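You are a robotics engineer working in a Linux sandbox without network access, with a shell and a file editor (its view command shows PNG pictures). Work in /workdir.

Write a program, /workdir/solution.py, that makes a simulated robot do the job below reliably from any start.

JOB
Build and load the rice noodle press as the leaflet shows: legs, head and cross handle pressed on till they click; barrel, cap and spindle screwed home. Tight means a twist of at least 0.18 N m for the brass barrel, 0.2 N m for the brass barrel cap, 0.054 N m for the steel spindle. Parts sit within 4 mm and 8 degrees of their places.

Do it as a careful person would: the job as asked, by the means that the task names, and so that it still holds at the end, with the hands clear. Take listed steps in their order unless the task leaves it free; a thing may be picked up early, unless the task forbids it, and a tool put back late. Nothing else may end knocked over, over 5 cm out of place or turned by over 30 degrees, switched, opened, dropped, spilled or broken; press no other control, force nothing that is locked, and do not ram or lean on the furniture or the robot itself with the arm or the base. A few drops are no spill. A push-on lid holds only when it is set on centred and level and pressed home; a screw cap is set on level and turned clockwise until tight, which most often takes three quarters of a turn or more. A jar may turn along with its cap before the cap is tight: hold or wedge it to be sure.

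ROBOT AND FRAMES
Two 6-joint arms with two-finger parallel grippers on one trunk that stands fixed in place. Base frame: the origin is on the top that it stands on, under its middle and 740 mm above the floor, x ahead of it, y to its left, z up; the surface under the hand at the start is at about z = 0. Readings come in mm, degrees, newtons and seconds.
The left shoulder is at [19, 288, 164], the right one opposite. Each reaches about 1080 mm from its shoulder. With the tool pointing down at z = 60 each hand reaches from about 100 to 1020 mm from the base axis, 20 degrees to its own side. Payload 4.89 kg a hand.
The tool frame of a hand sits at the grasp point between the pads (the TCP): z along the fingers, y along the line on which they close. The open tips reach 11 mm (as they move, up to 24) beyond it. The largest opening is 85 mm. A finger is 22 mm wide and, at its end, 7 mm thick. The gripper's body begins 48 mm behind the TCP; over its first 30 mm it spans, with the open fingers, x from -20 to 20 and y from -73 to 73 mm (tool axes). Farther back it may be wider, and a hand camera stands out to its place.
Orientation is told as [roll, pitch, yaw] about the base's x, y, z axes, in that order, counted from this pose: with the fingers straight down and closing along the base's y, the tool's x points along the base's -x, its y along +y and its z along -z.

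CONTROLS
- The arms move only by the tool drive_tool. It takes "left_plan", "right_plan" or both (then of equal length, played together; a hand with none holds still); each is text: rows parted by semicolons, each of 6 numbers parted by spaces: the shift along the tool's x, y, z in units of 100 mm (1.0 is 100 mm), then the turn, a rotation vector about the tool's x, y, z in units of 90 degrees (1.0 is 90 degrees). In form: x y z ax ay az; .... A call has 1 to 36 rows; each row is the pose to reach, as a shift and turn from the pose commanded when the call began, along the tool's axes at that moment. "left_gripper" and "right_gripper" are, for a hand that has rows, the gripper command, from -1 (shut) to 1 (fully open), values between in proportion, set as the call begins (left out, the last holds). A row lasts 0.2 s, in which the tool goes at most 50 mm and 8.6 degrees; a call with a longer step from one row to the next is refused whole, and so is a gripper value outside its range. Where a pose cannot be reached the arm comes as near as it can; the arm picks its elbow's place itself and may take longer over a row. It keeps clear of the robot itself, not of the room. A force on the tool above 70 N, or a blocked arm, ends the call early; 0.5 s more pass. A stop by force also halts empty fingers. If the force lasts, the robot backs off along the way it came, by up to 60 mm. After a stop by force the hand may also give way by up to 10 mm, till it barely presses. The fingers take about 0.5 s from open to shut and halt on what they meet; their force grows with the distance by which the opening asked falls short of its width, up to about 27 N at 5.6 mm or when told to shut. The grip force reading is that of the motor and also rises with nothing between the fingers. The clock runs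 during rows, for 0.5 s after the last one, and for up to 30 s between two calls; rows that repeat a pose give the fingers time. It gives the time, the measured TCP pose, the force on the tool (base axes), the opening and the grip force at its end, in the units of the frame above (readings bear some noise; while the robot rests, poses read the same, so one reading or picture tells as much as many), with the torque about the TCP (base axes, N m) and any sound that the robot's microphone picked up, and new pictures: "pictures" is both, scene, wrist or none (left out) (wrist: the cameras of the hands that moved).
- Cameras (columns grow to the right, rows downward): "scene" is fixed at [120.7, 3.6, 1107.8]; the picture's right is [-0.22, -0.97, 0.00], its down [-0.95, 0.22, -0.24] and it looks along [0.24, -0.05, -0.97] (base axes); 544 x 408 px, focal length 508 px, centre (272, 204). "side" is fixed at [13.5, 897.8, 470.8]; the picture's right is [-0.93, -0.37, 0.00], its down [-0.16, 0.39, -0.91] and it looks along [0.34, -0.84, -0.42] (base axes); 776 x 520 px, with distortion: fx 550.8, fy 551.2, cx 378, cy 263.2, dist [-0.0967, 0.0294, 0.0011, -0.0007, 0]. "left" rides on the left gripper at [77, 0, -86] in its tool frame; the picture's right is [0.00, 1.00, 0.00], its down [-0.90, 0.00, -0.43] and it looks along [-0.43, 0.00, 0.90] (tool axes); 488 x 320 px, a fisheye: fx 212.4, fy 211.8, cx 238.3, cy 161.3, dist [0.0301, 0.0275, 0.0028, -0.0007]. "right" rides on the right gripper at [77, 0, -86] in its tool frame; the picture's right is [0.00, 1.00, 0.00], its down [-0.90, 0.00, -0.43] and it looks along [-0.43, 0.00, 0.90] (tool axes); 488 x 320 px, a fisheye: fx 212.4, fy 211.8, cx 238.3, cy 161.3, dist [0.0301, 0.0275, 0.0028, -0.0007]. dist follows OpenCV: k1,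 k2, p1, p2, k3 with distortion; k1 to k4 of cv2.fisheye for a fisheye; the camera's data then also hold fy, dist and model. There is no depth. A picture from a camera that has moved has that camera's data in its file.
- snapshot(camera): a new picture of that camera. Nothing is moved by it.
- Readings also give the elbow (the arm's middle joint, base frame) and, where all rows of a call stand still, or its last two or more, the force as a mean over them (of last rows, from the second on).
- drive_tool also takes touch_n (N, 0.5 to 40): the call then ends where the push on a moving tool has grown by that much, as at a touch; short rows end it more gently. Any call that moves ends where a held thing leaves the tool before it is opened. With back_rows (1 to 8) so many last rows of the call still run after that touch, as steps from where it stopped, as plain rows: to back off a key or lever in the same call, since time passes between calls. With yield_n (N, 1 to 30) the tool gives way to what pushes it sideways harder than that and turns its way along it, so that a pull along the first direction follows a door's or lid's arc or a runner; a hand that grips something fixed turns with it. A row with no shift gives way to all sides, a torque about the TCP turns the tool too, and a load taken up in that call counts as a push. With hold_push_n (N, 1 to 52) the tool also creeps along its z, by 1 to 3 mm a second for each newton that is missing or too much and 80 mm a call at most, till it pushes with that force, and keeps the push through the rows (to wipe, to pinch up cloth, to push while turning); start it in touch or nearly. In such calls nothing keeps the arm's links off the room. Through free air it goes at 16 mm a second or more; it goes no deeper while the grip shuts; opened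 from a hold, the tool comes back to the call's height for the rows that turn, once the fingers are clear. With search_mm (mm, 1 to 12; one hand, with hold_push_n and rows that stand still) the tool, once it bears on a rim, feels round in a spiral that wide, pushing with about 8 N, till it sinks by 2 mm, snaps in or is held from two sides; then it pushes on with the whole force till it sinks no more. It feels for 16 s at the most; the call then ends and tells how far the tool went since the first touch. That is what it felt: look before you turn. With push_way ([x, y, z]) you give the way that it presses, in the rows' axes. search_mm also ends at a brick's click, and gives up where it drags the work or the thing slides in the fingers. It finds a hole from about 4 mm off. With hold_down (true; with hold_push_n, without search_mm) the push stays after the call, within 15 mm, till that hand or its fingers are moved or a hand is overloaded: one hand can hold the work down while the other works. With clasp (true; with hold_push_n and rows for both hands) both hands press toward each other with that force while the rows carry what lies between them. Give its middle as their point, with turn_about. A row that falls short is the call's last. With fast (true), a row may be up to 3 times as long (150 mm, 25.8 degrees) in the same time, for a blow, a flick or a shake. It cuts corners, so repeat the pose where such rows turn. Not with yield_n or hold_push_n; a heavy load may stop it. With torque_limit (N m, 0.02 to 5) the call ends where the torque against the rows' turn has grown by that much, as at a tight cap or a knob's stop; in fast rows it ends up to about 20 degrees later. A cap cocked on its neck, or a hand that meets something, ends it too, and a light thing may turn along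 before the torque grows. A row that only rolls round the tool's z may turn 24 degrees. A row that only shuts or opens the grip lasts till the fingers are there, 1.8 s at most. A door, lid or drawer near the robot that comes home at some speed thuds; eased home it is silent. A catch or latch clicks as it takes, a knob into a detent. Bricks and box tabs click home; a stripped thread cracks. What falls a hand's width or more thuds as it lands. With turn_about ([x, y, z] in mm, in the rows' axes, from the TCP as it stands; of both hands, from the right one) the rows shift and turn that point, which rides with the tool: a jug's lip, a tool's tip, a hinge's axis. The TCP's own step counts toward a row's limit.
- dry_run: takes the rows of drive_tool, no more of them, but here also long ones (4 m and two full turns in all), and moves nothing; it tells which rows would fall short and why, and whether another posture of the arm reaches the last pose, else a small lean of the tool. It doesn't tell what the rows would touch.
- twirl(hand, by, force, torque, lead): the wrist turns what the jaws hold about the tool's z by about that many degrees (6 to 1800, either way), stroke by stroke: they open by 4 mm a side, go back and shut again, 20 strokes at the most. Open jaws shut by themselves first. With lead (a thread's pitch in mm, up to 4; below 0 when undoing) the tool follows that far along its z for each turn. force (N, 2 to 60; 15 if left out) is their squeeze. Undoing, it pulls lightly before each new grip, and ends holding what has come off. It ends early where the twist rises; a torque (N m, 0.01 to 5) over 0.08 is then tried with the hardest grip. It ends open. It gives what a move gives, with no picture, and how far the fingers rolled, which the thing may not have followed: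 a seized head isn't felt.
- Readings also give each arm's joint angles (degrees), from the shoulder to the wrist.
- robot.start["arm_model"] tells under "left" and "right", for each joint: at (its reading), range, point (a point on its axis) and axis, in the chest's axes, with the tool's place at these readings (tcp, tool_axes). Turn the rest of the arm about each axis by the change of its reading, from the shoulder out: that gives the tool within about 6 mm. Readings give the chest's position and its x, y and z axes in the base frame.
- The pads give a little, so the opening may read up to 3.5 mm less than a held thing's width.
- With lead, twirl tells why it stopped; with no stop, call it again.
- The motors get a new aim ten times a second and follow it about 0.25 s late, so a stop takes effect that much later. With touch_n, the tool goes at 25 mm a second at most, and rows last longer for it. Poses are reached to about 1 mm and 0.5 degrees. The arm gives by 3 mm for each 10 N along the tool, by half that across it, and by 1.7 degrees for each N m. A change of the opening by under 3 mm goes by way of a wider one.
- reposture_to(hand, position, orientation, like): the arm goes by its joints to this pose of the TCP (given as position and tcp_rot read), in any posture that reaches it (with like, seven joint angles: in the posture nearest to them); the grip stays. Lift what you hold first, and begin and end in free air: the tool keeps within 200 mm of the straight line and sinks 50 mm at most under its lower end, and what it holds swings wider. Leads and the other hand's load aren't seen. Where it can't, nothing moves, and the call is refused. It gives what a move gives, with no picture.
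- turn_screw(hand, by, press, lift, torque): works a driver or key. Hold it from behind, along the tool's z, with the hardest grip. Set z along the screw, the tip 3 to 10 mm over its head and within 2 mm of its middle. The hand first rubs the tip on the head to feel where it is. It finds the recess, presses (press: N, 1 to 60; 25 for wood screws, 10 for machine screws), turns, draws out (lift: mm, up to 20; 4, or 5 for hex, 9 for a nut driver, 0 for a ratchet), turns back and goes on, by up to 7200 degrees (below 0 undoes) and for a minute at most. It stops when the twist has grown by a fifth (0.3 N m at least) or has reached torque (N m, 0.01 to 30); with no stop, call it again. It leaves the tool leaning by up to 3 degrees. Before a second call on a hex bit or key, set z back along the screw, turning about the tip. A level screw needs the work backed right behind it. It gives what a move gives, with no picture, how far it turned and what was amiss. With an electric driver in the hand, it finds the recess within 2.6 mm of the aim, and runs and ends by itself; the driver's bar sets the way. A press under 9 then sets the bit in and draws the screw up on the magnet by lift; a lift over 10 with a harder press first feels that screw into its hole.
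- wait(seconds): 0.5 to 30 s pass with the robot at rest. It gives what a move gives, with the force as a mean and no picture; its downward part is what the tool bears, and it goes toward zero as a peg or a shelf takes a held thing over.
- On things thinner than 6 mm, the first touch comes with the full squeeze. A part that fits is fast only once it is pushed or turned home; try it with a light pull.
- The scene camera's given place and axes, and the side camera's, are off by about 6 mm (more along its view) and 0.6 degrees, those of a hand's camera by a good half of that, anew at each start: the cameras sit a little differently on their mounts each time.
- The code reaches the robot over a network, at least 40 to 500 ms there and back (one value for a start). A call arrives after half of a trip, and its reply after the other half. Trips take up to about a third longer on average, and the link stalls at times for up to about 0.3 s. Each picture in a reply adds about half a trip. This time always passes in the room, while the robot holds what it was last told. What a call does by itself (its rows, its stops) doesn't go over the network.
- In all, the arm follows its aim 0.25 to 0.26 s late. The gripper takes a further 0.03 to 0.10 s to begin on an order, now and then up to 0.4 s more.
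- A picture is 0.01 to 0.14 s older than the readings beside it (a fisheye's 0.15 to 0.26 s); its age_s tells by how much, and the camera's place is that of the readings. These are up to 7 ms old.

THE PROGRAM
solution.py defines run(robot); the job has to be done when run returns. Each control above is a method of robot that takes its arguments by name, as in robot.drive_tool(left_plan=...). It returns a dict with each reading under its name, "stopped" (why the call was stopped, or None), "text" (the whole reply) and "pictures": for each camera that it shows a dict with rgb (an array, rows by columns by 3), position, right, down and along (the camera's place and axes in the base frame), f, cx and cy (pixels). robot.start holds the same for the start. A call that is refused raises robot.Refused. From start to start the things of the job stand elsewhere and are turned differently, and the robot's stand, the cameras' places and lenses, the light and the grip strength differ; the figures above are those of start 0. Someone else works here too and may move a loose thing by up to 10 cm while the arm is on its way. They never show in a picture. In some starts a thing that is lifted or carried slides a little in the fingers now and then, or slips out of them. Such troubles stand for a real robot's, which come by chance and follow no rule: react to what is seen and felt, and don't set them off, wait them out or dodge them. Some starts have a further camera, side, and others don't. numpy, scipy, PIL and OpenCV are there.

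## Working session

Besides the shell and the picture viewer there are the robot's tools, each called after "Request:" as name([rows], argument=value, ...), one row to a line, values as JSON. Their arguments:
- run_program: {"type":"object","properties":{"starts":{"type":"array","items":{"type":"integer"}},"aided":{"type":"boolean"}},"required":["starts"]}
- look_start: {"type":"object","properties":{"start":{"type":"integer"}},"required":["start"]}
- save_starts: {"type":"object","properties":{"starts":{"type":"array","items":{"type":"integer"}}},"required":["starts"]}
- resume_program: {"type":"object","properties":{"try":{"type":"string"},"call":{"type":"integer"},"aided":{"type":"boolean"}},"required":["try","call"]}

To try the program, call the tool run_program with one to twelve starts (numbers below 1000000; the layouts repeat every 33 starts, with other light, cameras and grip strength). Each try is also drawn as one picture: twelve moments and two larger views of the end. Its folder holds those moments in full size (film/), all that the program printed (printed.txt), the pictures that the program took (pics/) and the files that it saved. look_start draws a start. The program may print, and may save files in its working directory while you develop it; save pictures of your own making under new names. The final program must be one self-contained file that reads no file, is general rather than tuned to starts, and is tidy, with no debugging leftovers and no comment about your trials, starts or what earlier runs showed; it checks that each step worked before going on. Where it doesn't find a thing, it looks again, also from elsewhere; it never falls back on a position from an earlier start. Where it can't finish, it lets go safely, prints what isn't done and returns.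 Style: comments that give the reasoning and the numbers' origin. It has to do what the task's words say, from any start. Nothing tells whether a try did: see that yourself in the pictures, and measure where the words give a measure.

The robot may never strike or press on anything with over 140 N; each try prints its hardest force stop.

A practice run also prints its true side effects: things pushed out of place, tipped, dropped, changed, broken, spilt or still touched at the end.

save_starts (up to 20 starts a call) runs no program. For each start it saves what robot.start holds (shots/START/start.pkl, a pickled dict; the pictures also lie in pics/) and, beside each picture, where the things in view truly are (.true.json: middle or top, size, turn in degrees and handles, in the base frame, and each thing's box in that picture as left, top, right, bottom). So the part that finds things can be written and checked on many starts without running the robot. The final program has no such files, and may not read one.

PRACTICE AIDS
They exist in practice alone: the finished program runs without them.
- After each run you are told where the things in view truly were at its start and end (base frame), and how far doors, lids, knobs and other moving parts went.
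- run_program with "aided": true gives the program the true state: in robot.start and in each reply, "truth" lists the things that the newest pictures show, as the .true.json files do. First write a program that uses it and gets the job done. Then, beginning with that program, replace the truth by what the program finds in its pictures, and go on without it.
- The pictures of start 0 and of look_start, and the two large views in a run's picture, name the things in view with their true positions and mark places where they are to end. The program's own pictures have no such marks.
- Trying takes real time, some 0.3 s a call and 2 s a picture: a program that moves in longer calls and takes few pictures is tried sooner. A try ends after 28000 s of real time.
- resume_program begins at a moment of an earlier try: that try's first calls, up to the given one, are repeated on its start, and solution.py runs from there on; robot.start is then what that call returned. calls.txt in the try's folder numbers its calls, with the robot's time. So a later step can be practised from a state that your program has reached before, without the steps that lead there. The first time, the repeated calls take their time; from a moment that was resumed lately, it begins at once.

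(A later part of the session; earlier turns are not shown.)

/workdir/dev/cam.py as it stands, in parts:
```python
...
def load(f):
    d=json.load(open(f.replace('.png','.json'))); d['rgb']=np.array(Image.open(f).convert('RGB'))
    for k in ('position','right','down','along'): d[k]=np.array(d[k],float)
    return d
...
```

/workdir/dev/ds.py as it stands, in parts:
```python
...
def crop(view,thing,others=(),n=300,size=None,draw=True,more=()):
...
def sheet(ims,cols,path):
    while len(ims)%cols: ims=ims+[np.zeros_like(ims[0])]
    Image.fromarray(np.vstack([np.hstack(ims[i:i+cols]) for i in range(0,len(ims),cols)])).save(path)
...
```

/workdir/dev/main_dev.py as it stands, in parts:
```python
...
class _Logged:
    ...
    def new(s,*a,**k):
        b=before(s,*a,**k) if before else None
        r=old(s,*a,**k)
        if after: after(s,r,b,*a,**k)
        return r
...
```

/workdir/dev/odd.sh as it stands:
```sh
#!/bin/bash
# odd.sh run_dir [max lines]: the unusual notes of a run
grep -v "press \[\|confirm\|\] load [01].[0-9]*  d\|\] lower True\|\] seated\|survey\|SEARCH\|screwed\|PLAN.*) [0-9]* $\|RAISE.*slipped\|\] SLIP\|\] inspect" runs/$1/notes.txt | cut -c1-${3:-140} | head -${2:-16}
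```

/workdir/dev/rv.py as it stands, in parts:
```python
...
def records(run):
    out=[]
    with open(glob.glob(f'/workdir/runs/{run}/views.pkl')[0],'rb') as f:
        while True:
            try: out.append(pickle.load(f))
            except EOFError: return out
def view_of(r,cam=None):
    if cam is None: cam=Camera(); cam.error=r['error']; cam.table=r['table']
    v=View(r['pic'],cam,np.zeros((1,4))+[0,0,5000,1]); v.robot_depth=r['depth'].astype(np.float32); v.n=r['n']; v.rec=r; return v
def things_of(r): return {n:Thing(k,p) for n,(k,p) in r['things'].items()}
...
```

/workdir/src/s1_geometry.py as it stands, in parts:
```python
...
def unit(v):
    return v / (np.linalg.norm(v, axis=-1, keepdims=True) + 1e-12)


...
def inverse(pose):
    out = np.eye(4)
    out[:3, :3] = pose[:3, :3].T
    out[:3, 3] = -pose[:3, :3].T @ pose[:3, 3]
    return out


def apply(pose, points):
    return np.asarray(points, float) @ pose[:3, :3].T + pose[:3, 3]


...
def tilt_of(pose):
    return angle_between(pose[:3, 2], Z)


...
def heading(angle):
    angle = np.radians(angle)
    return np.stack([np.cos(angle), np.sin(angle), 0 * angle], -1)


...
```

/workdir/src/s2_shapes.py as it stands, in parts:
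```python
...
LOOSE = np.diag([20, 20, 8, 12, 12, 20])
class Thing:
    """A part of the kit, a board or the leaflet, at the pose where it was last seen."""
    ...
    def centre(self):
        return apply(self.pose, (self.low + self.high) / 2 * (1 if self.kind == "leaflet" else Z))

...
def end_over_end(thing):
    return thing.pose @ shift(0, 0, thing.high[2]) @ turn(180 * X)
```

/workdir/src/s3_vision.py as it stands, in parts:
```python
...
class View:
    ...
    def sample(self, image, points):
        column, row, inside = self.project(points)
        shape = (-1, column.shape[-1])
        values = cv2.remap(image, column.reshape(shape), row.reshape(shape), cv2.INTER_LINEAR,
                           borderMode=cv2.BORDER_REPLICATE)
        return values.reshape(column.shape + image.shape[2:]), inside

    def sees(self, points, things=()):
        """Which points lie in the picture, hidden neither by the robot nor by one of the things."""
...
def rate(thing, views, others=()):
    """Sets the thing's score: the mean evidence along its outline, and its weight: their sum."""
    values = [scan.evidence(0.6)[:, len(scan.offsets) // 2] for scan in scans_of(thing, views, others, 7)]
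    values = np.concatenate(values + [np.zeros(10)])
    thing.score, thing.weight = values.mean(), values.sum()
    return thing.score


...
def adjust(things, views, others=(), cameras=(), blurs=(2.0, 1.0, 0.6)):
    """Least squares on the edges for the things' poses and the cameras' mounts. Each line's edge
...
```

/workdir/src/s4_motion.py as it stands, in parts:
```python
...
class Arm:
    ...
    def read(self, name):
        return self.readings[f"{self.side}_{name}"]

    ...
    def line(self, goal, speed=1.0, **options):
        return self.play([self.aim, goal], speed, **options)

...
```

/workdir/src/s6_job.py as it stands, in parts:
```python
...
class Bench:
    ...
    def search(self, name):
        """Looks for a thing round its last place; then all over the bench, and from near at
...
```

```bash
cd /workdir; for s in 38 48 51 52 54 56 59 64 65 44 60; do echo == $s; dev/odd.sh 034_start$s 14 130 | grep -v "END real\|\] PLAN"; done; echo; sed -n '/PLAN cap/,$p' runs/034_start53/notes.txt | cut -c1-170 | head -36
```

```text
== 38
[496|1042] DONE clicked 5
== 48
[154|308] !! ['stopped in row 5 (right hand): the held thing left the tool; the commanded pose is now the measured one']
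[159|316] found disc [ 239.5 -249.7   22.9] 1.28 tilt 0 err[ 0.5  0.3 -0.1] tilt 0/0
[579|1118] DONE clicked 5
== 51
[505|929] DONE clicked 5
== 52
[200|419] lower False calls 2 xyz [-0.3 -1.3  9.9] clicked 1
[208|433] lower False calls 2 xyz [-0.3  0.  12.2] clicked 1
[318|630] GRIP FAILED 0.0 [-0.  -0.4  0.2]
[324|639] found dough [90.1 28.1 16.9] 0.90 tilt 0 err[ 0.1  0.1 -0.1] tilt 0/0
[324|639] SHOVE dough
[332|691] found dough [89.3 72.  16.9] 1.33 tilt 0 err[-0.7 -0.  -0.1] tilt 0/0
[607|1245] DONE clicked 5
== 54
[179|403]   as_seen barrel -0.10 moved 9.0 err[28.6 -8.6 -0. ] tilt 0/0
[183|409] found barrel [ 378.8 -241.2   45.9] 0.66 tilt 0 err[-0.2 -0.2 -0.1] tilt 0/0
[272|589] !! ['stopped in row 5 (right hand): the held thing left the tool; the commanded pose is now the measured one']
[277|597] found piston [ 166.8 -256.4   13. ] 1.35 tilt 0 err[-0.2 -0.4 -0. ] tilt 0/0
[548|1239] DONE clicked 5
== 56
[532|972] DONE clicked 5
== 59
[121|239] !! ['stopped in row 7 (left hand): the held thing left the tool; the commanded pose is now the measured one']
[126|247] found head [252.  402.5  23.1] 0.91 tilt 0 err[-0.1 -0.3 -0.9] tilt 0/0
[388|738] !! ['stopped in row 7 (right hand): the held thing left the tool; the commanded pose is now the measured one']
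[393|745] found spindle [ 249.9 -192.6   21.1] 1.25 tilt 84 err[ 0.9  0.4 -0.9] tilt 84/80
[543|1036] DONE clicked 5
== 64
[502|983] DONE clicked 5
== 65
[504|1032] DONE clicked 5
== 44
[221|432] NOT TIGHT barrel twists [] clicked 4
[230|454] NOT SEATED barrel err[ -64.1 -111.     8. ] tilt 0/90 calls 9 clicked 4
[234|459] found barrel [389.6 -32.8  24.2] 1.30 tilt 90 err[ 0.6  0.2 -1.8] tilt 90/90
[598|1108] DONE clicked 5
== 60
[148|307] GRIP FAILED 0.1 [0.  0.4 0.7]
[154|315] found barrel [ 390.7 -151.2   45.9] 0.65 tilt 0 err[-0.3 -0.2 -0.1] tilt 0/0
[488|919] DONE clicked 5

[386|799] PLAN cap left ((9.5, 3.5), 285, 0, 0) 19 
[389|812] confirm cap 0.87 moved 0.4 err[ 0.3 -0.8 -0.1] tilt 0/0
[397|827] load 0.73  d [0.1 0.2 0.1] [0.1 0.9 0. ] err[ 0.8 -1.4 -0.4] tilt 1/0
[397|827] confirm base 1.31 moved 0.2 err[-0.1 -0.7 -1.4] tilt 0/0
[400|834] lower True calls 1 xyz [ 0.3 -0.1  7.9] clicked 4
[476|955] NOT TIGHT cap twists [0.12, 0.02, 0.12, 0.1, 0.03, 0.04, 0.03, 0.08, -0.03, 0.05, 0.05, 0.1] clicked 4
[479|958] NOT SEATED cap err[-0.9 -0.3 -1.1] tilt 1/0 calls 3 clicked 4
[479|958] PLAN cap left ((8, 5), 15, 0, 0) 11 
[482|968] confirm cap 0.69 moved 1.0 err[-0.5 -0.1 -0.3] tilt 1/0
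[492|985] load 0.70  d [-1.   0.1  0.3] [ 0.  -0.9 -0. ] err[ 0.6 -0.8 -0.3] tilt 1/1
[492|985] confirm base 1.29 moved 0.0 err[-0.1 -0.7 -1.3] tilt 0/0
[498|996] lower True calls 1 xyz [0.8 0.8 6.1] clicked 4
[575|1118] NOT TIGHT cap twists [0.03, 0.06, 0.02, 0.08, 0.03, 0.07, 0.14, 0.08, 0.0, 0.06, 0.08, 0.08] clicked 1
[578|1122] NOT SEATED cap err[-1.2 -0.7 -0.7] tilt 1/0 calls 3 clicked 1
[578|1122] PLAN cap left ((8, 5), 0, 0, 0) 10 
[581|1132] confirm cap 0.82 moved 2.2 err[ 0.8  0.2 -0.9] tilt 1/0
[591|1149] load 0.73  d [-0.3  0.1 -0.2] [-0.1 -0.   0. ] err[ 1.2 -1.2 -0.9] tilt 0/1
[591|1149] confirm base 1.25 moved 0.1 err[-0.1 -0.7 -1.3] tilt 0/0
[595|1156] lower True calls 1 xyz [-0.2 -0.2  6.6] clicked 1
[669|1274] NOT TIGHT cap twists [0.01, 0.05, 0.03, 0.1, 0.05, 0.05, -0.03, 0.05, 0.08, 0.07, 0.07, 0.02] clicked 4
[672|1278] NOT SEATED cap err[-0.8 -0.1 -0.2] tilt 1/0 calls 3 clicked 4
[672|1278] PLAN cap left ((8, 5), 315, 0, 0) 8 
[674|1285] confirm cap 0.64 moved 0.3 err[-0.6 -0.  -0.1] tilt 0/0
[683|1300] load 0.62  d [-0.4  0.1  0.4] [ 0.  -0.1 -0. ] err[ 0.4 -0.2  0.2] tilt 0/0
[683|1300] confirm base 1.27 moved 0.1 err[-0.2  0.2 -1.3] tilt 0/0
[687|1308] lower True calls 1 xyz [1.  0.1 2.8] clicked 4
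[769|1434] NOT TIGHT cap twists [0.08, 0.08, 0.02, 0.02, 0.02, 0.02, 0.01, 0.05, 0.05, -0.02, 0.08, 0.03] clicked 4
[772|1437] NOT SEATED cap err[-0.1 -0.7 -1.1] tilt 1/0 calls 3 clicked 4
[772|1437] PLAN cap left ((8, 5), 315, 0, 0) 9 
[774|1444] confirm cap 0.65 moved 0.9 err[ 0.3 -0.6 -0.3] tilt 0/0
[784|1460] load 0.67  d [-0.7  0.1  0.3] [-0.   0.7  0. ] err[ 0.3  0.  -0.2] tilt 1/0
[784|1460] confirm base 1.24 moved 0.1 err[-0.1  0.2 -1.3] tilt 0/0
[790|1470] lower True calls 1 xyz [0.4 0.3 2.8] clicked 4
[879|1603] NOT TIGHT cap twists [0.07, 0.04, 0.15, 0.12, 0.09, 0.12, 0.08, 0.02, 0.03, 0.08, 0.09, 0.07] clicked 4
[882|1607] NOT SEATED cap err[-0.9 -0.6 -0.6] tilt 1/0 calls 3 clicked 4
[882|1607] PLAN cap left ((8, 5), 315, 0, 0) 9 
```

```bash
cd /workdir; sed -n '/PLAN barrel/,/PLAN cap/p' runs/034_start53/notes.txt | grep -v "\] press" | cut -c1-170 | head -40; echo; awk '/^#(39[89]|40[0-9]|41[0-2]) /' runs/034_start53/log.txt | cut -c1-250; echo;  sed -n '/PLAN barrel/,/found barrel/p' runs/034_start44/notes.txt | cut -c1-170 | head;  awk '/^#(21[0-9]|22[01]) /' runs/034_start44/log.txt | cut -c1-280
```

```text
[237|504] PLAN barrel right ((54, 10), 15, 0, 0) 1 
[239|507] confirm barrel 0.76 moved 0.1 err[-0.5 -0.9 -0.1] tilt 0/0
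[245|521] !! ['heard: thud', 'stopped in row 10 (right hand): the held thing left the tool; the commanded pose is now the measured one']
[245|521] RAISE the barrel has slipped out of the fingers
[245|521] SLIP [('barrel', array([318.3,  21.7, 204.2]))]
[256|550] NOT SEATED barrel err[-190.5   84.6    9.2] tilt 0/90 calls 9 clicked 4
[256|550] SEARCH barrel
[260|557] found barrel [502.1 -59.5  36.1] 1.15 tilt 82 err[-6.9  3.5 11.1] tilt 82/90
[264|564] inspect barrel 1.14 tilt 91 err[ 0.1 -0.7 -1.2] tilt 91/90
[264|564] PLAN barrel right ((34, 4), 120, 75, 0) 138 
[266|572] confirm barrel 0.83 moved 0.2 err[-0.1 -0.9 -0.8] tilt 90/90
[274|589] load 0.59  d [-1.4 -0.3 -1.7] [ 0.  -0.3  0.2] err[0.5 1.2 0.9] tilt 1/180
[274|589] confirm base 1.25 moved 0.0 err[ 0.1 -0.6 -1.4] tilt 0/0
[280|600] lower True calls 2 xyz [0.6 2.3 6.9] clicked 0
[331|685] screwed barrel twists [0.02, -0.03, 0.02, 0.01, 0.03, 0.07, 0.32] clicked 0
[332|685] seated barrel err[-0.4 -0.7 -1.9] tilt 0/180 calls 1 clicked 0
[348|726] PLAN dough right ((26, 5), 15, 0, 0) 9 
[350|729] confirm dough 1.31 moved 0.1 err[ 0.8 -0.3 -0.1] tilt 0/0
[358|745] load 0.88  d [-0.3 -0.3  0.2] [ 0.1 -0.5 -0. ] err[ 1.  -0.1 -0.8] tilt 1/0
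[358|745] confirm base 1.32 moved 0.3 err[ 0.  -0.9 -1.4] tilt 0/0
[363|754] lower True calls 1 xyz [ 0.1 -0.1 47.9] clicked 4
[366|759] seated dough err[ 1.5 -2.  -0.9] tilt 0/0 calls 1 clicked 4
[366|759] PLAN piston right ((20, 6), 15, 30, 0) 40 
[368|763] confirm piston 1.52 moved 0.4 err[ 0.5 -0.5  0. ] tilt 0/0
[376|779] load 1.46  d [ 0.2 -0.3  0.1] [-0.  -0.1 -0. ] err[-0.1 -0.4 -0. ] tilt 0/0
[376|779] confirm base 1.33 moved 0.2 err[ 0.1 -0.7 -1.4] tilt 0/0
[383|796] lower True calls 2 xyz [ 0.   0.6 25.7] clicked 4
[386|799] seated piston err[-0.8  0.1 -0.9] tilt 0/0 calls 1 clicked 4
[386|799] PLAN cap left ((9.5, 3.5), 285, 0, 0) 19 

#398 t=829.5 r2.8 drive left_plan=5r[0.00546 -0.00611 0.279 -0.00103 -0.0104 0.00033] | [303.3, 33.8, 195.9] [0.5, -1.0, -55.3] F[-1.0, -0.3, -1.7] T-0.01 w59.0 f34.5 
#399 t=831.6 r3.5 drive touch_n=4 left_plan=7r[0.00231 -0.00103 0.12 0 0 -0] | [303.2, 33.8, 183.4] [0.5, -1.0, -55.3] F[-0.3, -0.2, -2.2] T0.03 w59.0 f34.8 
#400 t=833.6 r4.0 drive touch_n=4 left_plan=8r[0.0021 -0.00094 0.109 0 0 0] | [303.6, 34.1, 177.4] [0.5, -1.0, -55.3] F[0.1, -0.4, -1.7] T-0.01 w59.0 f34.7 ["stopped in row 6 (left hand): the force on the tool changed by as much as was asked; the com
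#401 t=836.3 r6.8 drive hold_push_n=4 push_way=[0.0175, -0.0087, 0.9998] left_plan=10r[0.0001 0.00525 1e-05 0.0131 -0.00113 0.8] | [304.1, 33.5, 169.6] [0.5, -0.7, -127.3] F[-1.1, 1.3, 3.2] T0.03 w59.0 f34.4 
#402 t=838.0 r2.8 drive left_plan=1r[0 0 0 0 0 0] left_gripper=0.6188235294117646 | [303.9, 33.6, 169.6] [0.5, -0.7, -127.2] F[0.0, 0.3, 0.5] T-0.02 w69.7 f0.1 
#403 t=839.9 r1.6 drive left_plan=6r[0 0 -0.0327 -0 -0 -1.42] | [304.2, 34.0, 170.3] [-0.6, 0.0, 0.4] F[-0.4, 0.2, 0.7] T-0.01 w69.7 f0.0 
#404 t=841.2 r1.0 drive left_plan=3r[-0.00281 0.00107 -0.018 -0.00467 2e-05 0.00311] | [304.4, 33.4, 174.0] [-0.2, -0.1, 0.1] F[-0.1, 0.1, -0.3] T0.03 w69.7 f0.0 
#405 t=842.1 r0.8 drive left_plan=1r[-0.0014 0.00551 0.00787 0 0 0] | [304.3, 34.2, 172.9] [-0.2, -0.1, 0.1] F[0.1, -0.2, -0.8] T-0.04 w69.7 f0.1 
#406 t=843.7 r2.7 drive left_plan=1r[0 0 0 0 0 0] left_gripper=0.21882352941176464 | [304.2, 34.2, 173.2] [-0.1, -0.1, 0.1] F[-0.2, 0.2, 0.3] T-0.04 w59.6 f34.0 
#407 t=846.1 r5.6 drive left_plan=8r[0 0 0.0197 0 -0 1.93] | [304.7, 35.0, 173.1] [0.2, -0.2, -173.7] F[0.6, 0.0, 7.2] T0.14 w59.6 f34.6 
#408 t=847.3 r2.5 wait seconds=0.5 
#409 t=848.5 r2.7 wait seconds=0.5 
#410 t=850.0 r3.5 drive left_plan=1r[0 0 0 0 0 0] left_gripper=0.6188235294117646 | [304.7, 34.9, 173.0] [0.1, -0.2, -173.9] F[-0.1, -0.5, 0.3] T0.0 w69.0 f0.1 
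#411 t=852.3 r1.8 drive left_plan=8r[-0 -0 0.0001 -0 0 -1.94] | [304.8, 34.2, 170.3] [-0.1, -0.1, 0.6] F[-0.2, -0.2, -0.2] T-0.03 w69.0 f0.0 
#412 t=853.4 r1.3 drive left_plan=2r[0.00138 -0.00012 -0.0112 -0.00077 0.00078 0.00467] | [305.0, 34.0, 171.9] [-0.1, -0.1, -0.1] F[0.5, 0.1, 0.2] T0.0 w69.0 f0.1 

[194|379] PLAN barrel right ((54, 10), 0, 0, 0) 1 
[196|382] confirm barrel 0.95 moved 0.3 err[-0.6 -0.8 -0.2] tilt 0/0
[204|396] load 0.48  d [ 1.6 -0.5  0.1] [0.3 1.8 0. ] err[-0.7 -0.5  0.2] tilt 2/0
[204|396] confirm base 0.96 moved 0.1 err[-0.3 -0.2 -1.6] tilt 1/0
[211|418] lower True calls 2 xyz [ 2.3 -0.1  5.3] clicked 4
[221|432] NOT TIGHT barrel twists [] clicked 4
[230|454] NOT SEATED barrel err[ -64.1 -111.     8. ] tilt 0/90 calls 9 clicked 4
[230|454] SEARCH barrel
[234|459] found barrel [389.6 -32.8  24.2] 1.30 tilt 90 err[ 0.6  0.2 -1.8] tilt 90/90
[238|468] PLAN barrel right ((54, 10), 270, -60, 0) 76 
#210 t=404.3 r2.8 drive touch_n=4 right_plan=8r[0.00317 0.00027 0.118 0 0 0] | [323.5, -142.7, 160.3] [-0.3, -1.5, 18.2] F[0.7, 0.4, -2.4] T-0.01 w49.8 f23.3 ["stopped in row 5 (right hand): the force on the tool changed by as much as was asked; the commanded pose now lies on the
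#211 t=417.5 r28.6 drive hold_push_n=9 search_mm=3.5 push_way=[0.0262, 0.0052, 0.9996] right_plan=3r[0 0 0 0 0 0] | [325.8, -143.1, 155.1] [-0.2, -1.5, 21.0] F[0.0, -0.7, -2.5] T0.04 w49.8 f23.6 ['the right tool went since the first touch: [2.4, -0.3, -5.0]', 'stopped in row 3 (r
#212 t=420.1 r6.1 drive hold_push_n=4 push_way=[0.0262, 0.0035, 0.9997] right_plan=10r[-0.00406 0.00375 0.00015 0.0254 -0.00442 0.8] | [324.9, -143.4, 153.3] [-1.0, -2.3, -50.9] F[-4.8, -5.5, 1.5] T0.07 w49.8 f23.9 
#213 t=421.6 r2.8 drive right_plan=1r[0 0 0 0 0 0] right_gripper=0.3952941176470588 | [324.7, -143.3, 153.4] [-1.0, -2.4, -51.1] F[0.0, 0.1, 0.2] T-0.03 w59.6 f0.1 
#214 t=423.4 r3.4 drive right_plan=6r[-0 -0 -0.0312 -0 0 -1.25] | [325.8, -142.1, 155.3] [-1.9, 1.2, 62.1] F[0.5, 0.3, 0.3] T0.0 w59.6 f0.0 
#215 t=424.9 r2.3 drive right_plan=5r[0.0063 -0.00392 0.00029 -0.0196 -0.0198 0.0223] | [325.7, -143.4, 155.1] [-0.2, -0.8, 60.0] F[-0.9, 0.2, 0.7] T-0.02 w59.6 f0.0 
#216 t=426.1 r1.4 drive right_plan=3r[0.00631 0.0026 -0.00934 -0.00156 0.00622 -1e-05] | [325.6, -143.8, 156.7] [-0.1, -0.3, 60.1] F[0.1, -0.3, 0.6] T0.0 w59.6 f0.1 
#217 t=426.9 r1.1 drive right_plan=1r[0.00367 0.00344 0.00194 0 0 0] | [325.6, -143.8, 156.6] [0.0, -0.3, 60.1] F[0.5, -0.1, 0.1] T0.0 w59.6 f0.1 
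#218 t=427.7 r0.9 drive right_plan=1r[0.00367 0.00343 0.00124 0 0 0] | [324.6, -144.5, 156.6] [0.0, -0.3, 60.1] F[0.5, -0.1, 0.0] T0.0 w59.6 f0.0 
#219 t=428.6 r1.1 drive right_plan=1r[0 0 0 0 0 0] right_gripper=0.0776470588235294 | [324.6, -144.5, 156.6] [0.0, -0.3, 60.1] F[0.3, 0.1, 0.2] T0.01 w45.6 f0.0 
#220 t=429.6 r3.4 drive right_plan=1r[0 0 0 0 0 0] right_gripper=0.4188235294117646 | [324.6, -144.5, 156.6] [0.0, -0.3, 60.1] F[0.6, -0.4, 0.3] T-0.01 w60.5 f0.1 
#221 t=432.0 r2.2 drive right_plan=9r[-0 0 -0.7 0 0 0] | [323.9, -145.1, 226.3] [0.0, -0.3, 60.1] F[-0.1, 0.7, 0.6] T0.01 w60.5 f0.2 
```

```bash
cd /workdir; grep "^#211 " runs/034_start44/log.txt | cut -c200-600; cat > /tmp/st.py <<'E'
import glob,re,collections,numpy as np
S=collections.defaultdict(list)
for f in sorted(glob.glob('/workdir/runs/03[2-9]*/notes.txt')):
    kind=None;ld=None
    for l in open(f):
        m=re.search(r'PLAN (\w+)',l)
        if m: kind=m.group(1); tilt=re.search(r'\), \d+, (-?\d+)',l).group(1)
        m=re.search(r'load (\S+) (\w*) d \[(.*?)\] \[(.*?)\] err\[(.*?)\] tilt (\d+)/(\d+)',l)
        if m: ld=(float(m.group(1)),np.array(m.group(3).split(),float),np.array(m.group(4).split(),float),np.array(m.group(5).split(),float),int(m.group(6)),int(m.group(7)))
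        m=re.search(r'lower (\w+) calls (\d+) xyz \[(.*?)\]',l)
        if m and ld and '033_start26' not in f: S[kind].append((f.split('/')[-2],tilt,ld,m.group(1),int(m.group(2)),np.array(m.group(3).split(),float)))
for k,v in S.items():
    print(k,len(v),'searched',sum(x[4]>1 for x in v),'false',sum(x[3]=='False' for x in v),'score %.2f'%np.median([x[2][0] for x in v]),'swing sd %.2f'%np.median([abs(x[2][2][1]) for x in v]),'err',np.sqrt(np.mean([x[2][3]**2 for x in v],0)).round(1),np.mean([x[2][3] for x in v],0).round(1))
for x in S['barrel']:
    if x[4]>1: print(x[0],x[1],*x[2],x[3],x[5])
E
python3 /tmp/st.py; cat > /tmp/t.py <<'E'
exec(open('/workdir/dev/rv.py').read())
ims=[]
for run,lo,hi in (('034_start53',260,267),('034_start44',234,241),('034_start51',150,200)):
    k=0
    for r in records(run):
        if lo<r['n']<=hi and 'barrel' in r['things'] and k<4:
            v=view_of(r); h=things_of(r)['barrel']
            if tilt_of(h.pose)>45 and np.linalg.norm(v.eye-h.centre)<260 and v.sees(h.centre[None])[0]: ims.append(crop(v,h,draw=False,n=330,size=100)); k+=1
sheet(ims[:8],4,'/tmp/a.png')
E
python3 /tmp/t.py
```

```text
e right tool went since the first touch: [2.4, -0.3, -5.0]', 'stopped in row 3 (right hand): it sank and bears again, or is held from two sides; the commanded pose is now the measured one']
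leg 102 searched 1 false 0 score 0.48 swing sd 0.30 err [0.6 0.5 0.7] [ 0.2  0.1 -0.3]
dish 35 searched 0 false 0 score 0.75 swing sd 0.70 err [1.  1.1 0.7] [ 0.7 -0.4 -0.4]
head 33 searched 0 false 0 score 0.56 swing sd 0.20 err [0.8 0.6 1.1] [ 0.6 -0.3 -0.9]
disc 33 searched 0 false 0 score 1.16 swing sd 1.40 err [0.9 0.8 0.7] [ 0.7  0.5 -0.3]
barrel 36 searched 14 false 2 score 0.51 swing sd 0.70 err [0.6 0.6 0.7] [-0.2  0.   0. ]
dough 32 searched 2 false 0 score 0.87 swing sd 1.00 err [0.7 0.7 1.1] [ 0.3  0.3 -0.3]
piston 29 searched 10 false 0 score 1.09 swing sd 1.10 err [0.6 0.6 0.9] [ 0.1  0.2 -0.5]
cap 36 searched 0 false 0 score 0.71 swing sd 1.00 err [0.9 0.8 0.9] [ 0.6  0.3 -0.5]
spindle 28 searched 0 false 0 score 0.65 swing sd 0.35 err [0.7 0.6 0.8] [0.2 0.3 0.6]
handle 26 searched 7 false 0 score 0.93 swing sd 0.75 err [0.6 0.8 0.9] [-0.   0.5 -0.7]
032_start10 0 0.52 [-0.2  0.2 -0.1] [-0.   0.5 -0. ] [-0.   0.1  0.2] 1 0 True [-1.2 -0.5  7.3]
032_start15 0 0.53 [ 1.1 -0.2 -0. ] [ 0.   0.7 -0. ] [-0.6 -0.6  0.6] 1 1 True [ 1.2 -1.6  6.9]
033_start12 0 0.48 [ 0.9 -0.1 -0.3] [0.1 0.8 0. ] [-0.7 -0.6 -0.2] 1 0 True [ 0.1 -0.3  7.5]
033_start21 -45 1.18 [-1.5 -0.   3.2] [ 0.  -2.4 -0. ] [0.9 0.6 0.6] 2 1 True [-0.6  0.9  8.5]
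033_start23 0 0.49 [ 0.7  0.1 -0.2] [-0.   0.7  0. ] [-0.6  0.4  0.3] 1 1 True [-0.8  0.2  7. ]
034_start38 0 0.44 [ 1.   0.4 -0. ] [-0.2  0.7 -0. ] [-0.9 -1.1  0.1] 1 0 True [-0.4 -1.   7.8]
034_start44 0 0.48 [ 1.6 -0.5  0.1] [0.3 1.8 0. ] [-0.7 -0.5  0.2] 2 0 True [ 2.3 -0.1  5.3]
034_start48 0 0.47 [ 2.   0.6 -0.1] [-0.1  2.2 -0. ] [-0.2  0.   0.3] 2 0 True [-0.5  0.7  7.7]
034_start51 90 0.31 [0.2 0.4 0.5] [-0.   0.7  0.2] [ 1.   0.1 -0.6] 0 0 True [ 0.2 -0.3  7. ]
034_start52 15 0.63 [ 1.  -0.6  1.2] [ 0.2 -1.5  0.1] [-1.3 -0.9  2.5] 2 0 False [-0.3 -1.3  9.9]
034_start52 15 0.66 [-1.3  0.1  0.5] [-0.  -1.4 -0. ] [-0.7 -0.4  1.4] 2 0 False [-0.3  0.  12.2]
034_start53 75 0.59 [-1.4 -0.3 -1.7] [ 0.  -0.3  0.2] [0.5 1.2 0.9] 1 180 True [0.6 2.3 6.9]
034_start54 0 0.53 [1.4 0.3 0.3] [-0.2  2.2  0. ] [-1.1 -0.3 -0.2] 2 1 True [-0.6  1.8  7.4]
034_start56 0 0.48 [1.  0.2 0.1] [ 0.   1.5 -0. ] [-0.5 -0.7  0.2] 2 1 True [-2.8 -2.6  4.4]
```

View /tmp/a.png

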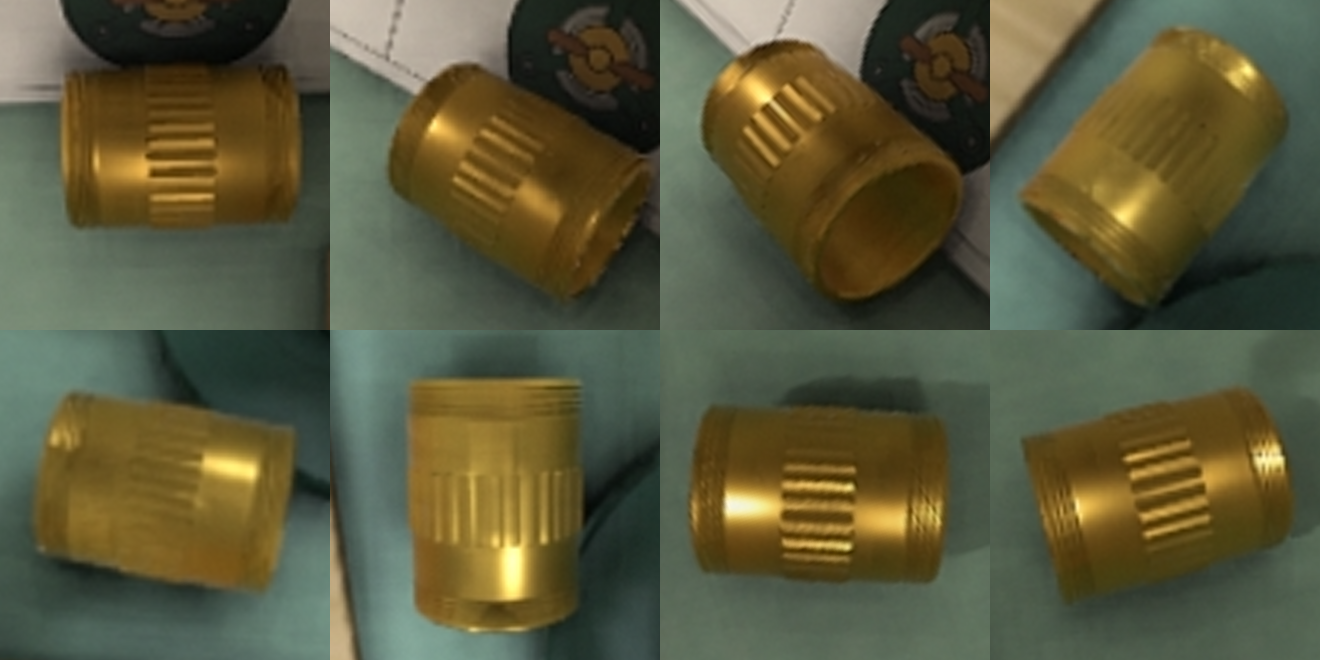

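```bash
cd /workdir; cat > /tmp/t.py <<'E'
exec(open('/workdir/dev/rv.py').read())
rows=[]
for run,lo,hi,flip in (('034_start53',260,267,1),('034_start44',234,241,0),('034_start51',150,200,0),('032_start8',100,250,0),('032_start24',100,250,0),('033_start21',239,250,0)):
    k=0
    for r in records(run):
        if lo<r['n']<=hi and 'barrel' in r['things'] and k<3 and not r['load']:
            v=view_of(r); h=things_of(r)['barrel']
            if tilt_of(h.pose)>45 and np.linalg.norm(v.eye-h.centre)<230 and v.sees(h.centre[None])[0] and abs(unit(v.eye-h.centre)@h.pose[:3,2])<.45:
                h.play=LOOSE; adjust([h],[v],blurs=(1,.6))
                pose=end_over_end(h) if flip else h.pose
                e=apply(inverse(pose),v.eye); a0=np.degrees(np.arctan2(e[1],e[0]))
                z=np.arange(-4,72,.1); a=a0+np.linspace(-40,40,90)
                P=25*heading(a)[:,None]+z[None,:,None]*Z
                im,_=v.sample(v.rgb,apply(pose,P)); im=im/np.median(im[:,200:560].mean(-1))*100
                rows.append(np.clip(im,0,255).astype(np.uint8)); rows.append(np.zeros((3,len(z),3),np.uint8)); k+=1; print(run,r['n'])
im=np.vstack(rows[:24]); im=np.hstack([im,im[:,::-1]])
Image.fromarray(im).save('/tmp/a.png')
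E
python3 /tmp/t.py
```

```text
034_start53 262
034_start44 236
034_start44 240
034_start51 163
034_start51 165
034_start51 167
032_start8 153
032_start8 156
032_start24 175
033_start21 241
033_start21 245
```

View /tmp/a.png

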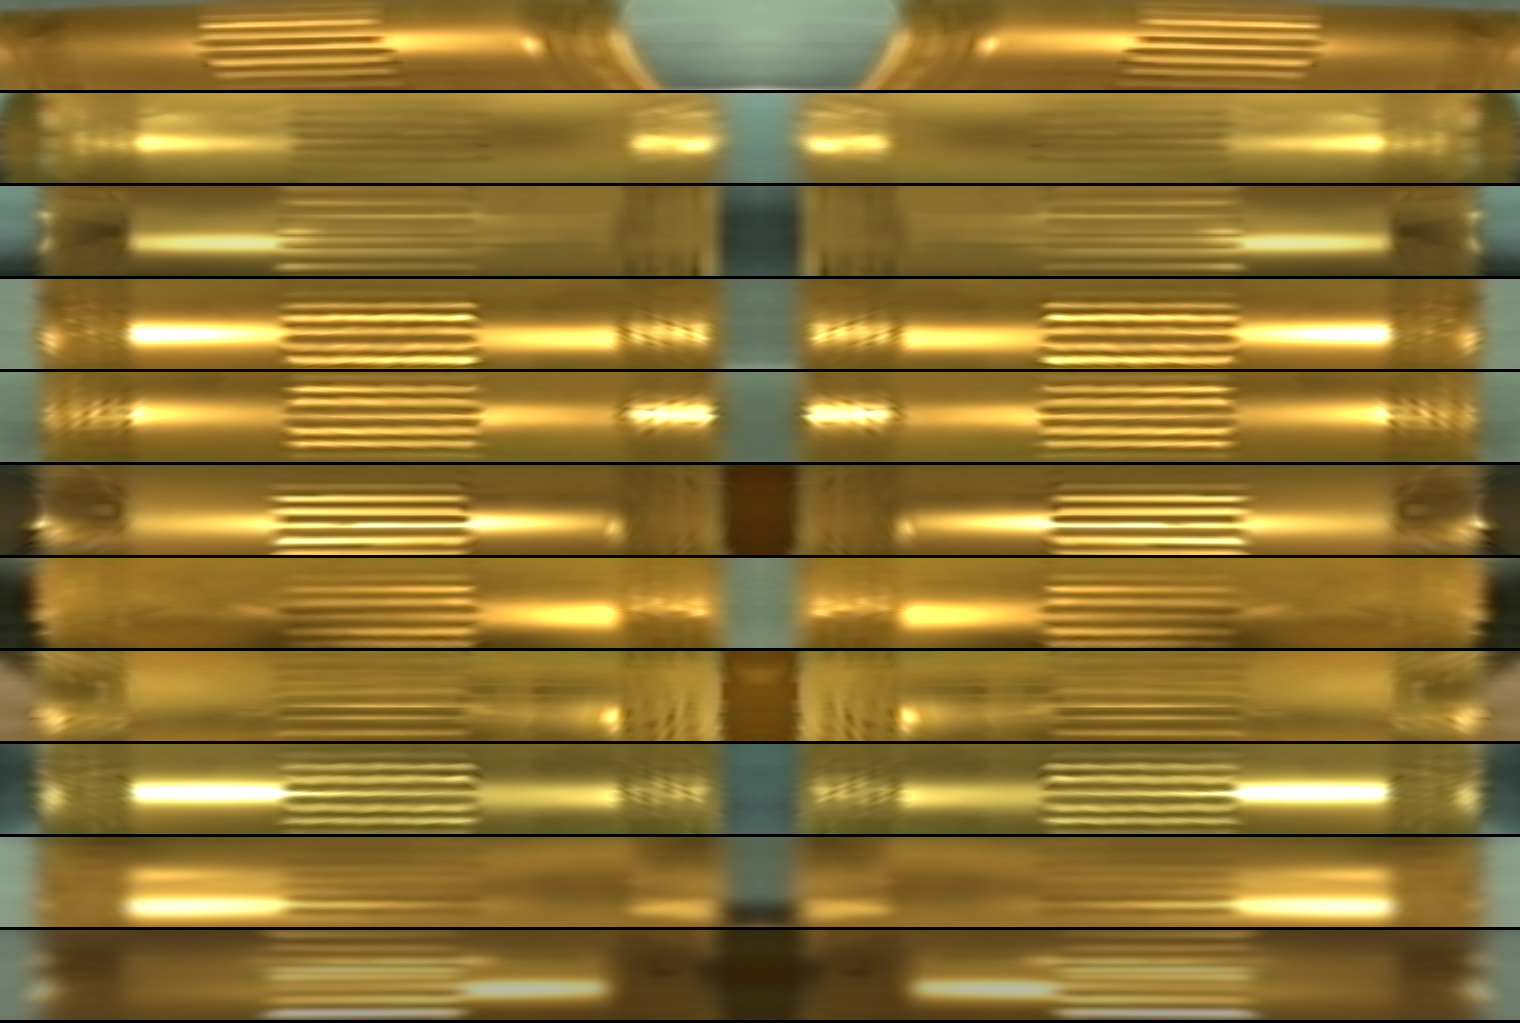

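```bash
cd /workdir; cat > /tmp/t.py <<'E'
exec(open('/workdir/dev/rv.py').read())
import pickle
S=[]
for run,lo,hi,flip in (('034_start53',256,267,1),('034_start44',230,241,0),('034_start51',0,200,0),('032_start8',0,250,0),('032_start24',0,250,0),('032_start18',0,250,0),('030_start13',0,200,0),('030_start18',0,200,0),('033_start21',235,250,0)):
    R=records(run); ref=[r for r in R if lo<r['n']<=hi and 'barrel' in r['things'] and not r['load'] and tilt_of(r['things']['barrel'][1])>45]
    if not ref: continue
    h0=things_of(ref[-1])['barrel']
    for r in R:
        if lo<r['n']<=ref[-1]['n'] and not r['load']:
            r['error']=ref[-1]['error'] if r['side']==ref[-1]['side'] else r['error']
            v=view_of(r); h=Thing('barrel',h0.pose)
            if np.linalg.norm(v.eye-h.centre)<260 and v.sees(h.centre[None]+np.array([[0,0,0],*(34*np.array([1,-1])[:,None]*h.pose[:3,2])])).all() and abs(unit(v.eye-h.centre)@h.pose[:3,2])<.6:
                v.camera.table=ref[-1]['table']
                h.play=np.diag([1,1,.5,.5,.5,.5]); adjust([h],[v],blurs=(1,.6))
                if rate(h,[v])<.4: continue
                pose=end_over_end(h) if flip else h.pose
                e=apply(inverse(pose),v.eye); a0=np.degrees(np.arctan2(e[1],e[0]))
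                z=np.arange(-4,72.01,.1); a=a0+np.linspace(-55,55,110)
                im,_=v.sample(v.rgb,apply(pose,25*heading(a)[:,None]+z[None,:,None]*Z))
                S.append((run,r['n'],e,im))
pickle.dump(S,open('/tmp/bar.pkl','wb')); print(len(S))
E
python3 /tmp/t.py; cat > /tmp/u.py <<'E'
import pickle,numpy as np
from scipy import ndimage as N
from PIL import Image,ImageDraw
S=pickle.load(open('/tmp/bar.pkl','rb')); z=np.arange(-4,72.01,.1)
W=Image.new('RGB',(1522,62*min(len(S),16)),'white'); D=ImageDraw.Draw(W)
for i,(run,n,e,im) in enumerate(S):
    L=np.log(im[...,:2].mean(-1)); g=np.abs(N.gaussian_filter1d(L,5,1,1)); g=np.sqrt(g).mean(0)**2
    def pk(c):
        m=np.abs(z-c)<2; w=g[m]-g[m].min(); w=w**3; return (w*z[m]).sum()/w.sum()
    p=[pk(c) for c in (9.6,24.2,43.8,58.4)]
    print(run,n,'d%.0f ax%.0f'%(np.linalg.norm(e-[0,0,34]),e[2]-34),np.round(p,1),'%.2f'%((p[1]-p[0])-(p[3]-p[2])),'%.2f'%(68-p[0]-p[3]))
    if i<16:
        D.line([(2*k,62*i+60-55*v/g[60:-60].max()) for k,v in enumerate(np.minimum(g,g[60:-60].max()))],fill='black')
for c in (0,9,24,44,58,68): D.line([(20*(c+4),0),(20*(c+4),1000)],fill='red')
W.save('/tmp/a.png')
E
python3 /tmp/u.py
```

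```text
42
034_start53 262 d226 ax11 [ 9.2 24.7 43.5 58.8] 0.22 0.01
034_start53 264 d227 ax-69 [ 9.9 25.4 44.1 59.1] 0.51 -0.98
034_start44 236 d203 ax-55 [ 9.9 25.1 44.6 59.2] 0.73 -1.01
034_start44 238 d237 ax-15 [ 9.4 24.9 43.8 58.8] 0.41 -0.28
034_start44 240 d187 ax35 [ 8.8 23.9 43.5 58.1] 0.51 1.10
034_start51 163 d198 ax8 [ 9.2 24.7 43.4 58. ] 0.83 0.75
034_start51 165 d198 ax-34 [ 9.2 24.9 43.6 58.9] 0.49 -0.10
034_start51 167 d183 ax78 [ 9.  24.  42.9 58.5] -0.66 0.52
032_start8 151 d235 ax-81 [10.  25.4 44.1 59.1] 0.45 -1.02
032_start8 153 d204 ax20 [ 9.2 24.9 43.7 58.4] 1.03 0.37
032_start8 156 d180 ax68 [ 8.5 23.8 43.2 58.6] -0.11 0.86
032_start24 175 d200 ax34 [ 9.1 24.5 43.3 58.1] 0.67 0.88
032_start24 177 d231 ax-76 [ 9.9 25.3 44.1 58.9] 0.60 -0.80
032_start24 179 d184 ax86 [ 8.9 24.  43.1 59. ] -0.75 0.15
032_start18 38 d214 ax-127 [ 9.5 25.3 44.1 59.1] 0.78 -0.56
032_start18 40 d214 ax-36 [ 9.7 25.3 44.3 59.4] 0.55 -1.06
032_start18 188 d202 ax10 [ 8.9 24.4 43.6 58. ] 1.15 1.11
032_start18 190 d203 ax-34 [ 9.1 24.9 43.7 58.9] 0.61 0.02
032_start18 193 d182 ax69 [ 8.6 23.6 42.6 58.3] -0.55 1.18
030_start13 184 d198 ax-15 [ 9.  24.4 43.6 58.8] 0.15 0.15
030_start13 186 d228 ax-47 [ 8.8 24.  42.9 58.5] -0.44 0.71
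030_start13 188 d178 ax-17 [ 9.2 24.6 43.6 58.9] 0.15 -0.03
030_start18 160 d205 ax24 [ 8.8 24.5 43.8 58.2] 1.35 0.99
030_start18 162 d204 ax13 [ 8.8 24.6 43.5 58.2] 1.05 0.99
030_start18 164 d259 ax13 [ 8.9 24.6 43.8 57.8] 1.67 1.31
030_start18 168 d204 ax22 [ 8.8 24.7 43.6 58.1] 1.39 1.11
030_start18 170 d203 ax12 [ 8.7 24.6 43.7 58. ] 1.48 1.27
030_start18 172 d260 ax13 [ 8.8 24.7 43.4 57.8] 1.44 1.34
030_start18 176 d204 ax23 [ 8.8 24.6 43.6 58.2] 1.28 1.03
030_start18 178 d203 ax13 [ 8.8 24.8 43.7 58.2] 1.42 0.99
030_start18 180 d259 ax12 [ 8.8 24.6 43.5 57.7] 1.60 1.49
030_start18 184 d204 ax22 [ 8.8 24.6 43.6 58.2] 1.20 1.04
030_start18 186 d203 ax12 [ 8.8 24.6 43.7 58. ] 1.52 1.20
030_start18 190 d259 ax-86 [10.6 25.5 44.2 59.3] -0.16 -1.82
030_start18 192 d204 ax23 [ 8.7 24.5 43.6 58.1] 1.26 1.16
030_start18 194 d204 ax12 [ 8.7 24.7 43.7 57.9] 1.83 1.37
030_start18 196 d260 ax12 [ 8.8 24.5 43.6 57.8] 1.49 1.37
030_start18 198 d260 ax-85 [10.5 25.5 44.5 59.1] 0.41 -1.57
030_start18 200 d204 ax23 [ 8.8 24.5 43.6 58.2] 1.12 0.94
033_start21 239 d235 ax15 [ 8.7 24.  42.8 57.4] 0.81 1.97
033_start21 241 d197 ax-23 [ 8.8 24.3 43.7 58.8] 0.35 0.35
033_start21 245 d185 ax64 [ 8.7 23.2 42.4 57.6] -0.69 1.75
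```

View /tmp/a.png

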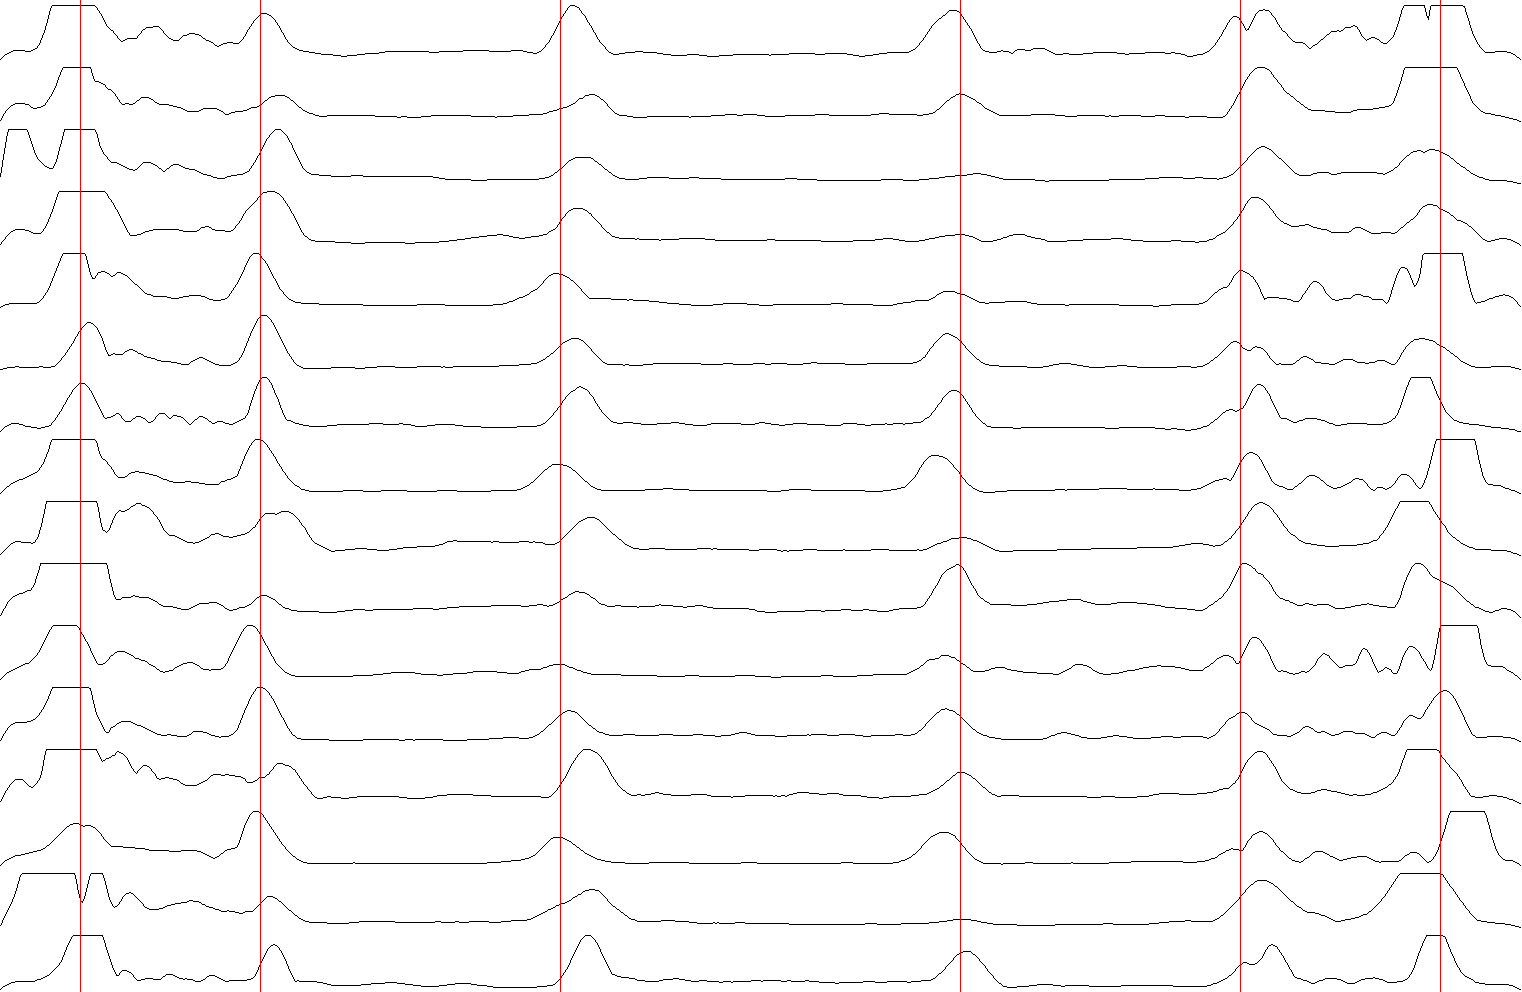

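```bash
cd /workdir; cat > /tmp/u.py <<'E'
import pickle,numpy as np,itertools
from scipy import ndimage as N
S=pickle.load(open('/tmp/bar.pkl','rb')); z=np.arange(-4,72.01,.1)
S=[s for s in S if abs(s[2][2]-34)<40]; seen={}
S=[s for s in S if seen.setdefault(s[0],[]).append(1) or len(seen[s[0]])<=4]
res=[]
for sig,span,pw,root,c0,half in itertools.product((3,5),(20,40,55),(1,2,3),(.5,1),(9.6,10.2,10.8),(1.5,2,2.5)):
    out=[]
    for run,n,e,im in S:
        L=np.log(im[55-span:55+span,:,:2].mean(-1)); g=np.abs(N.gaussian_filter1d(L,sig,1,1)); g=(g**root).mean(0)
        def pk(c,h):
            m=np.abs(z-c)<h; w=(g[m]-g[m].min())**pw; return (w*z[m]).sum()/w.sum()
        mid=(pk(24.4,2)+pk(43.6,2))/2
        out.append(2*mid-pk(mid-34+c0,half)-pk(mid+34-c0,half))
    out=np.array(out); res.append((out.mean()/out.std(),sig,span,pw,root,c0,half,out))
res.sort(key=lambda r:-r[0])
for r in res[:6]+res[100:101]: print('%.2f'%r[0],r[1:7],r[7].round(1))
print([(s[0][-2:],int(s[2][2]-34)) for s in S])
E
python3 /tmp/u.py
```

```text
2.87 (3, 55, 1, 0.5, 10.2, 2) [0.3 0.2 0.3 0.5 0.5 0.6 0.5 0.3 0.5 0.4 0.4 0.3 0.6 0.5 0.8 0.6 0.6 0.2]
2.65 (3, 55, 1, 0.5, 10.8, 2) [0.3 0.2 0.2 0.4 0.5 0.3 0.3 0.3 0.5 0.3 0.4 0.2 0.5 0.5 0.7 0.4 0.3 0.2]
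2.62 (3, 55, 1, 0.5, 10.2, 1.5) [0.4 0.1 0.3 0.4 0.4 0.6 0.3 0.3 0.4 0.3 0.3 0.1 0.4 0.4 0.6 0.4 0.5 0.1]
2.46 (3, 55, 1, 0.5, 10.8, 2.5) [0.2 0.2 0.4 0.5 0.4 0.4 0.4 0.3 0.5 0.5 0.4 0.3 0.7 0.6 0.8 0.6 0.5 0.1]
2.44 (3, 55, 2, 0.5, 10.8, 2.5) [0.3 0.3 0.4 0.6 0.6 0.8 0.5 0.6 0.7 0.6 0.3 0.2 0.8 0.7 1.1 0.9 0.6 0.2]
2.43 (3, 55, 2, 0.5, 10.2, 2) [0.4 0.3 0.4 0.7 0.6 0.9 0.6 0.6 0.8 0.5 0.3 0.2 0.8 0.7 1.2 0.9 0.7 0.3]
1.73 (3, 40, 2, 0.5, 10.2, 2.5) [-0.1  0.1  0.5  0.7  0.7  0.8  0.7  0.7  1.   0.6  0.3  0.2  1.2  1.
  1.4  1.2  1.2  0.4]
[('53', 10), ('44', -15), ('44', 35), ('51', 7), ('51', -33), ('t8', 19), ('24', 33), ('18', -35), ('18', 10), ('18', -34), ('13', -14), ('13', -16), ('18', 24), ('18', 13), ('18', 12), ('18', 22), ('21', 14), ('21', -22)]
```

```bash
cd /workdir; cat > /tmp/t.py <<'E'
exec(open('/workdir/dev/rv.py').read())
import re,pickle
ims=[];C=[]
for f in sorted(glob.glob('/workdir/runs/03[24]*/notes.txt')):
    run=f.split('/')[-2]; t=open(f).read()
    m=re.search(r'PLAN barrel \w+ \(\((\d+), \d+\), \d+, (-?\d+).*\n(?:.*\n){0,3}?\[(\d+)\|\d+\] load (.*)',t)
    if not m: continue
    r=[r for r in records(run) if r['n']==int(m.group(3))][0]; C.append((run,m.group(1),m.group(2),r))
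    if run in ('034_start44','034_start48','034_start54','034_start52'):
        v=view_of(r); th=things_of(r); ims.append(crop(v,th['barrel'],n=380,size=105))
pickle.dump(C,open('/tmp/held.pkl','wb'))
sheet(ims,4,'/tmp/a.png')
E
python3 /tmp/t.py
```

```text
(no output)
```

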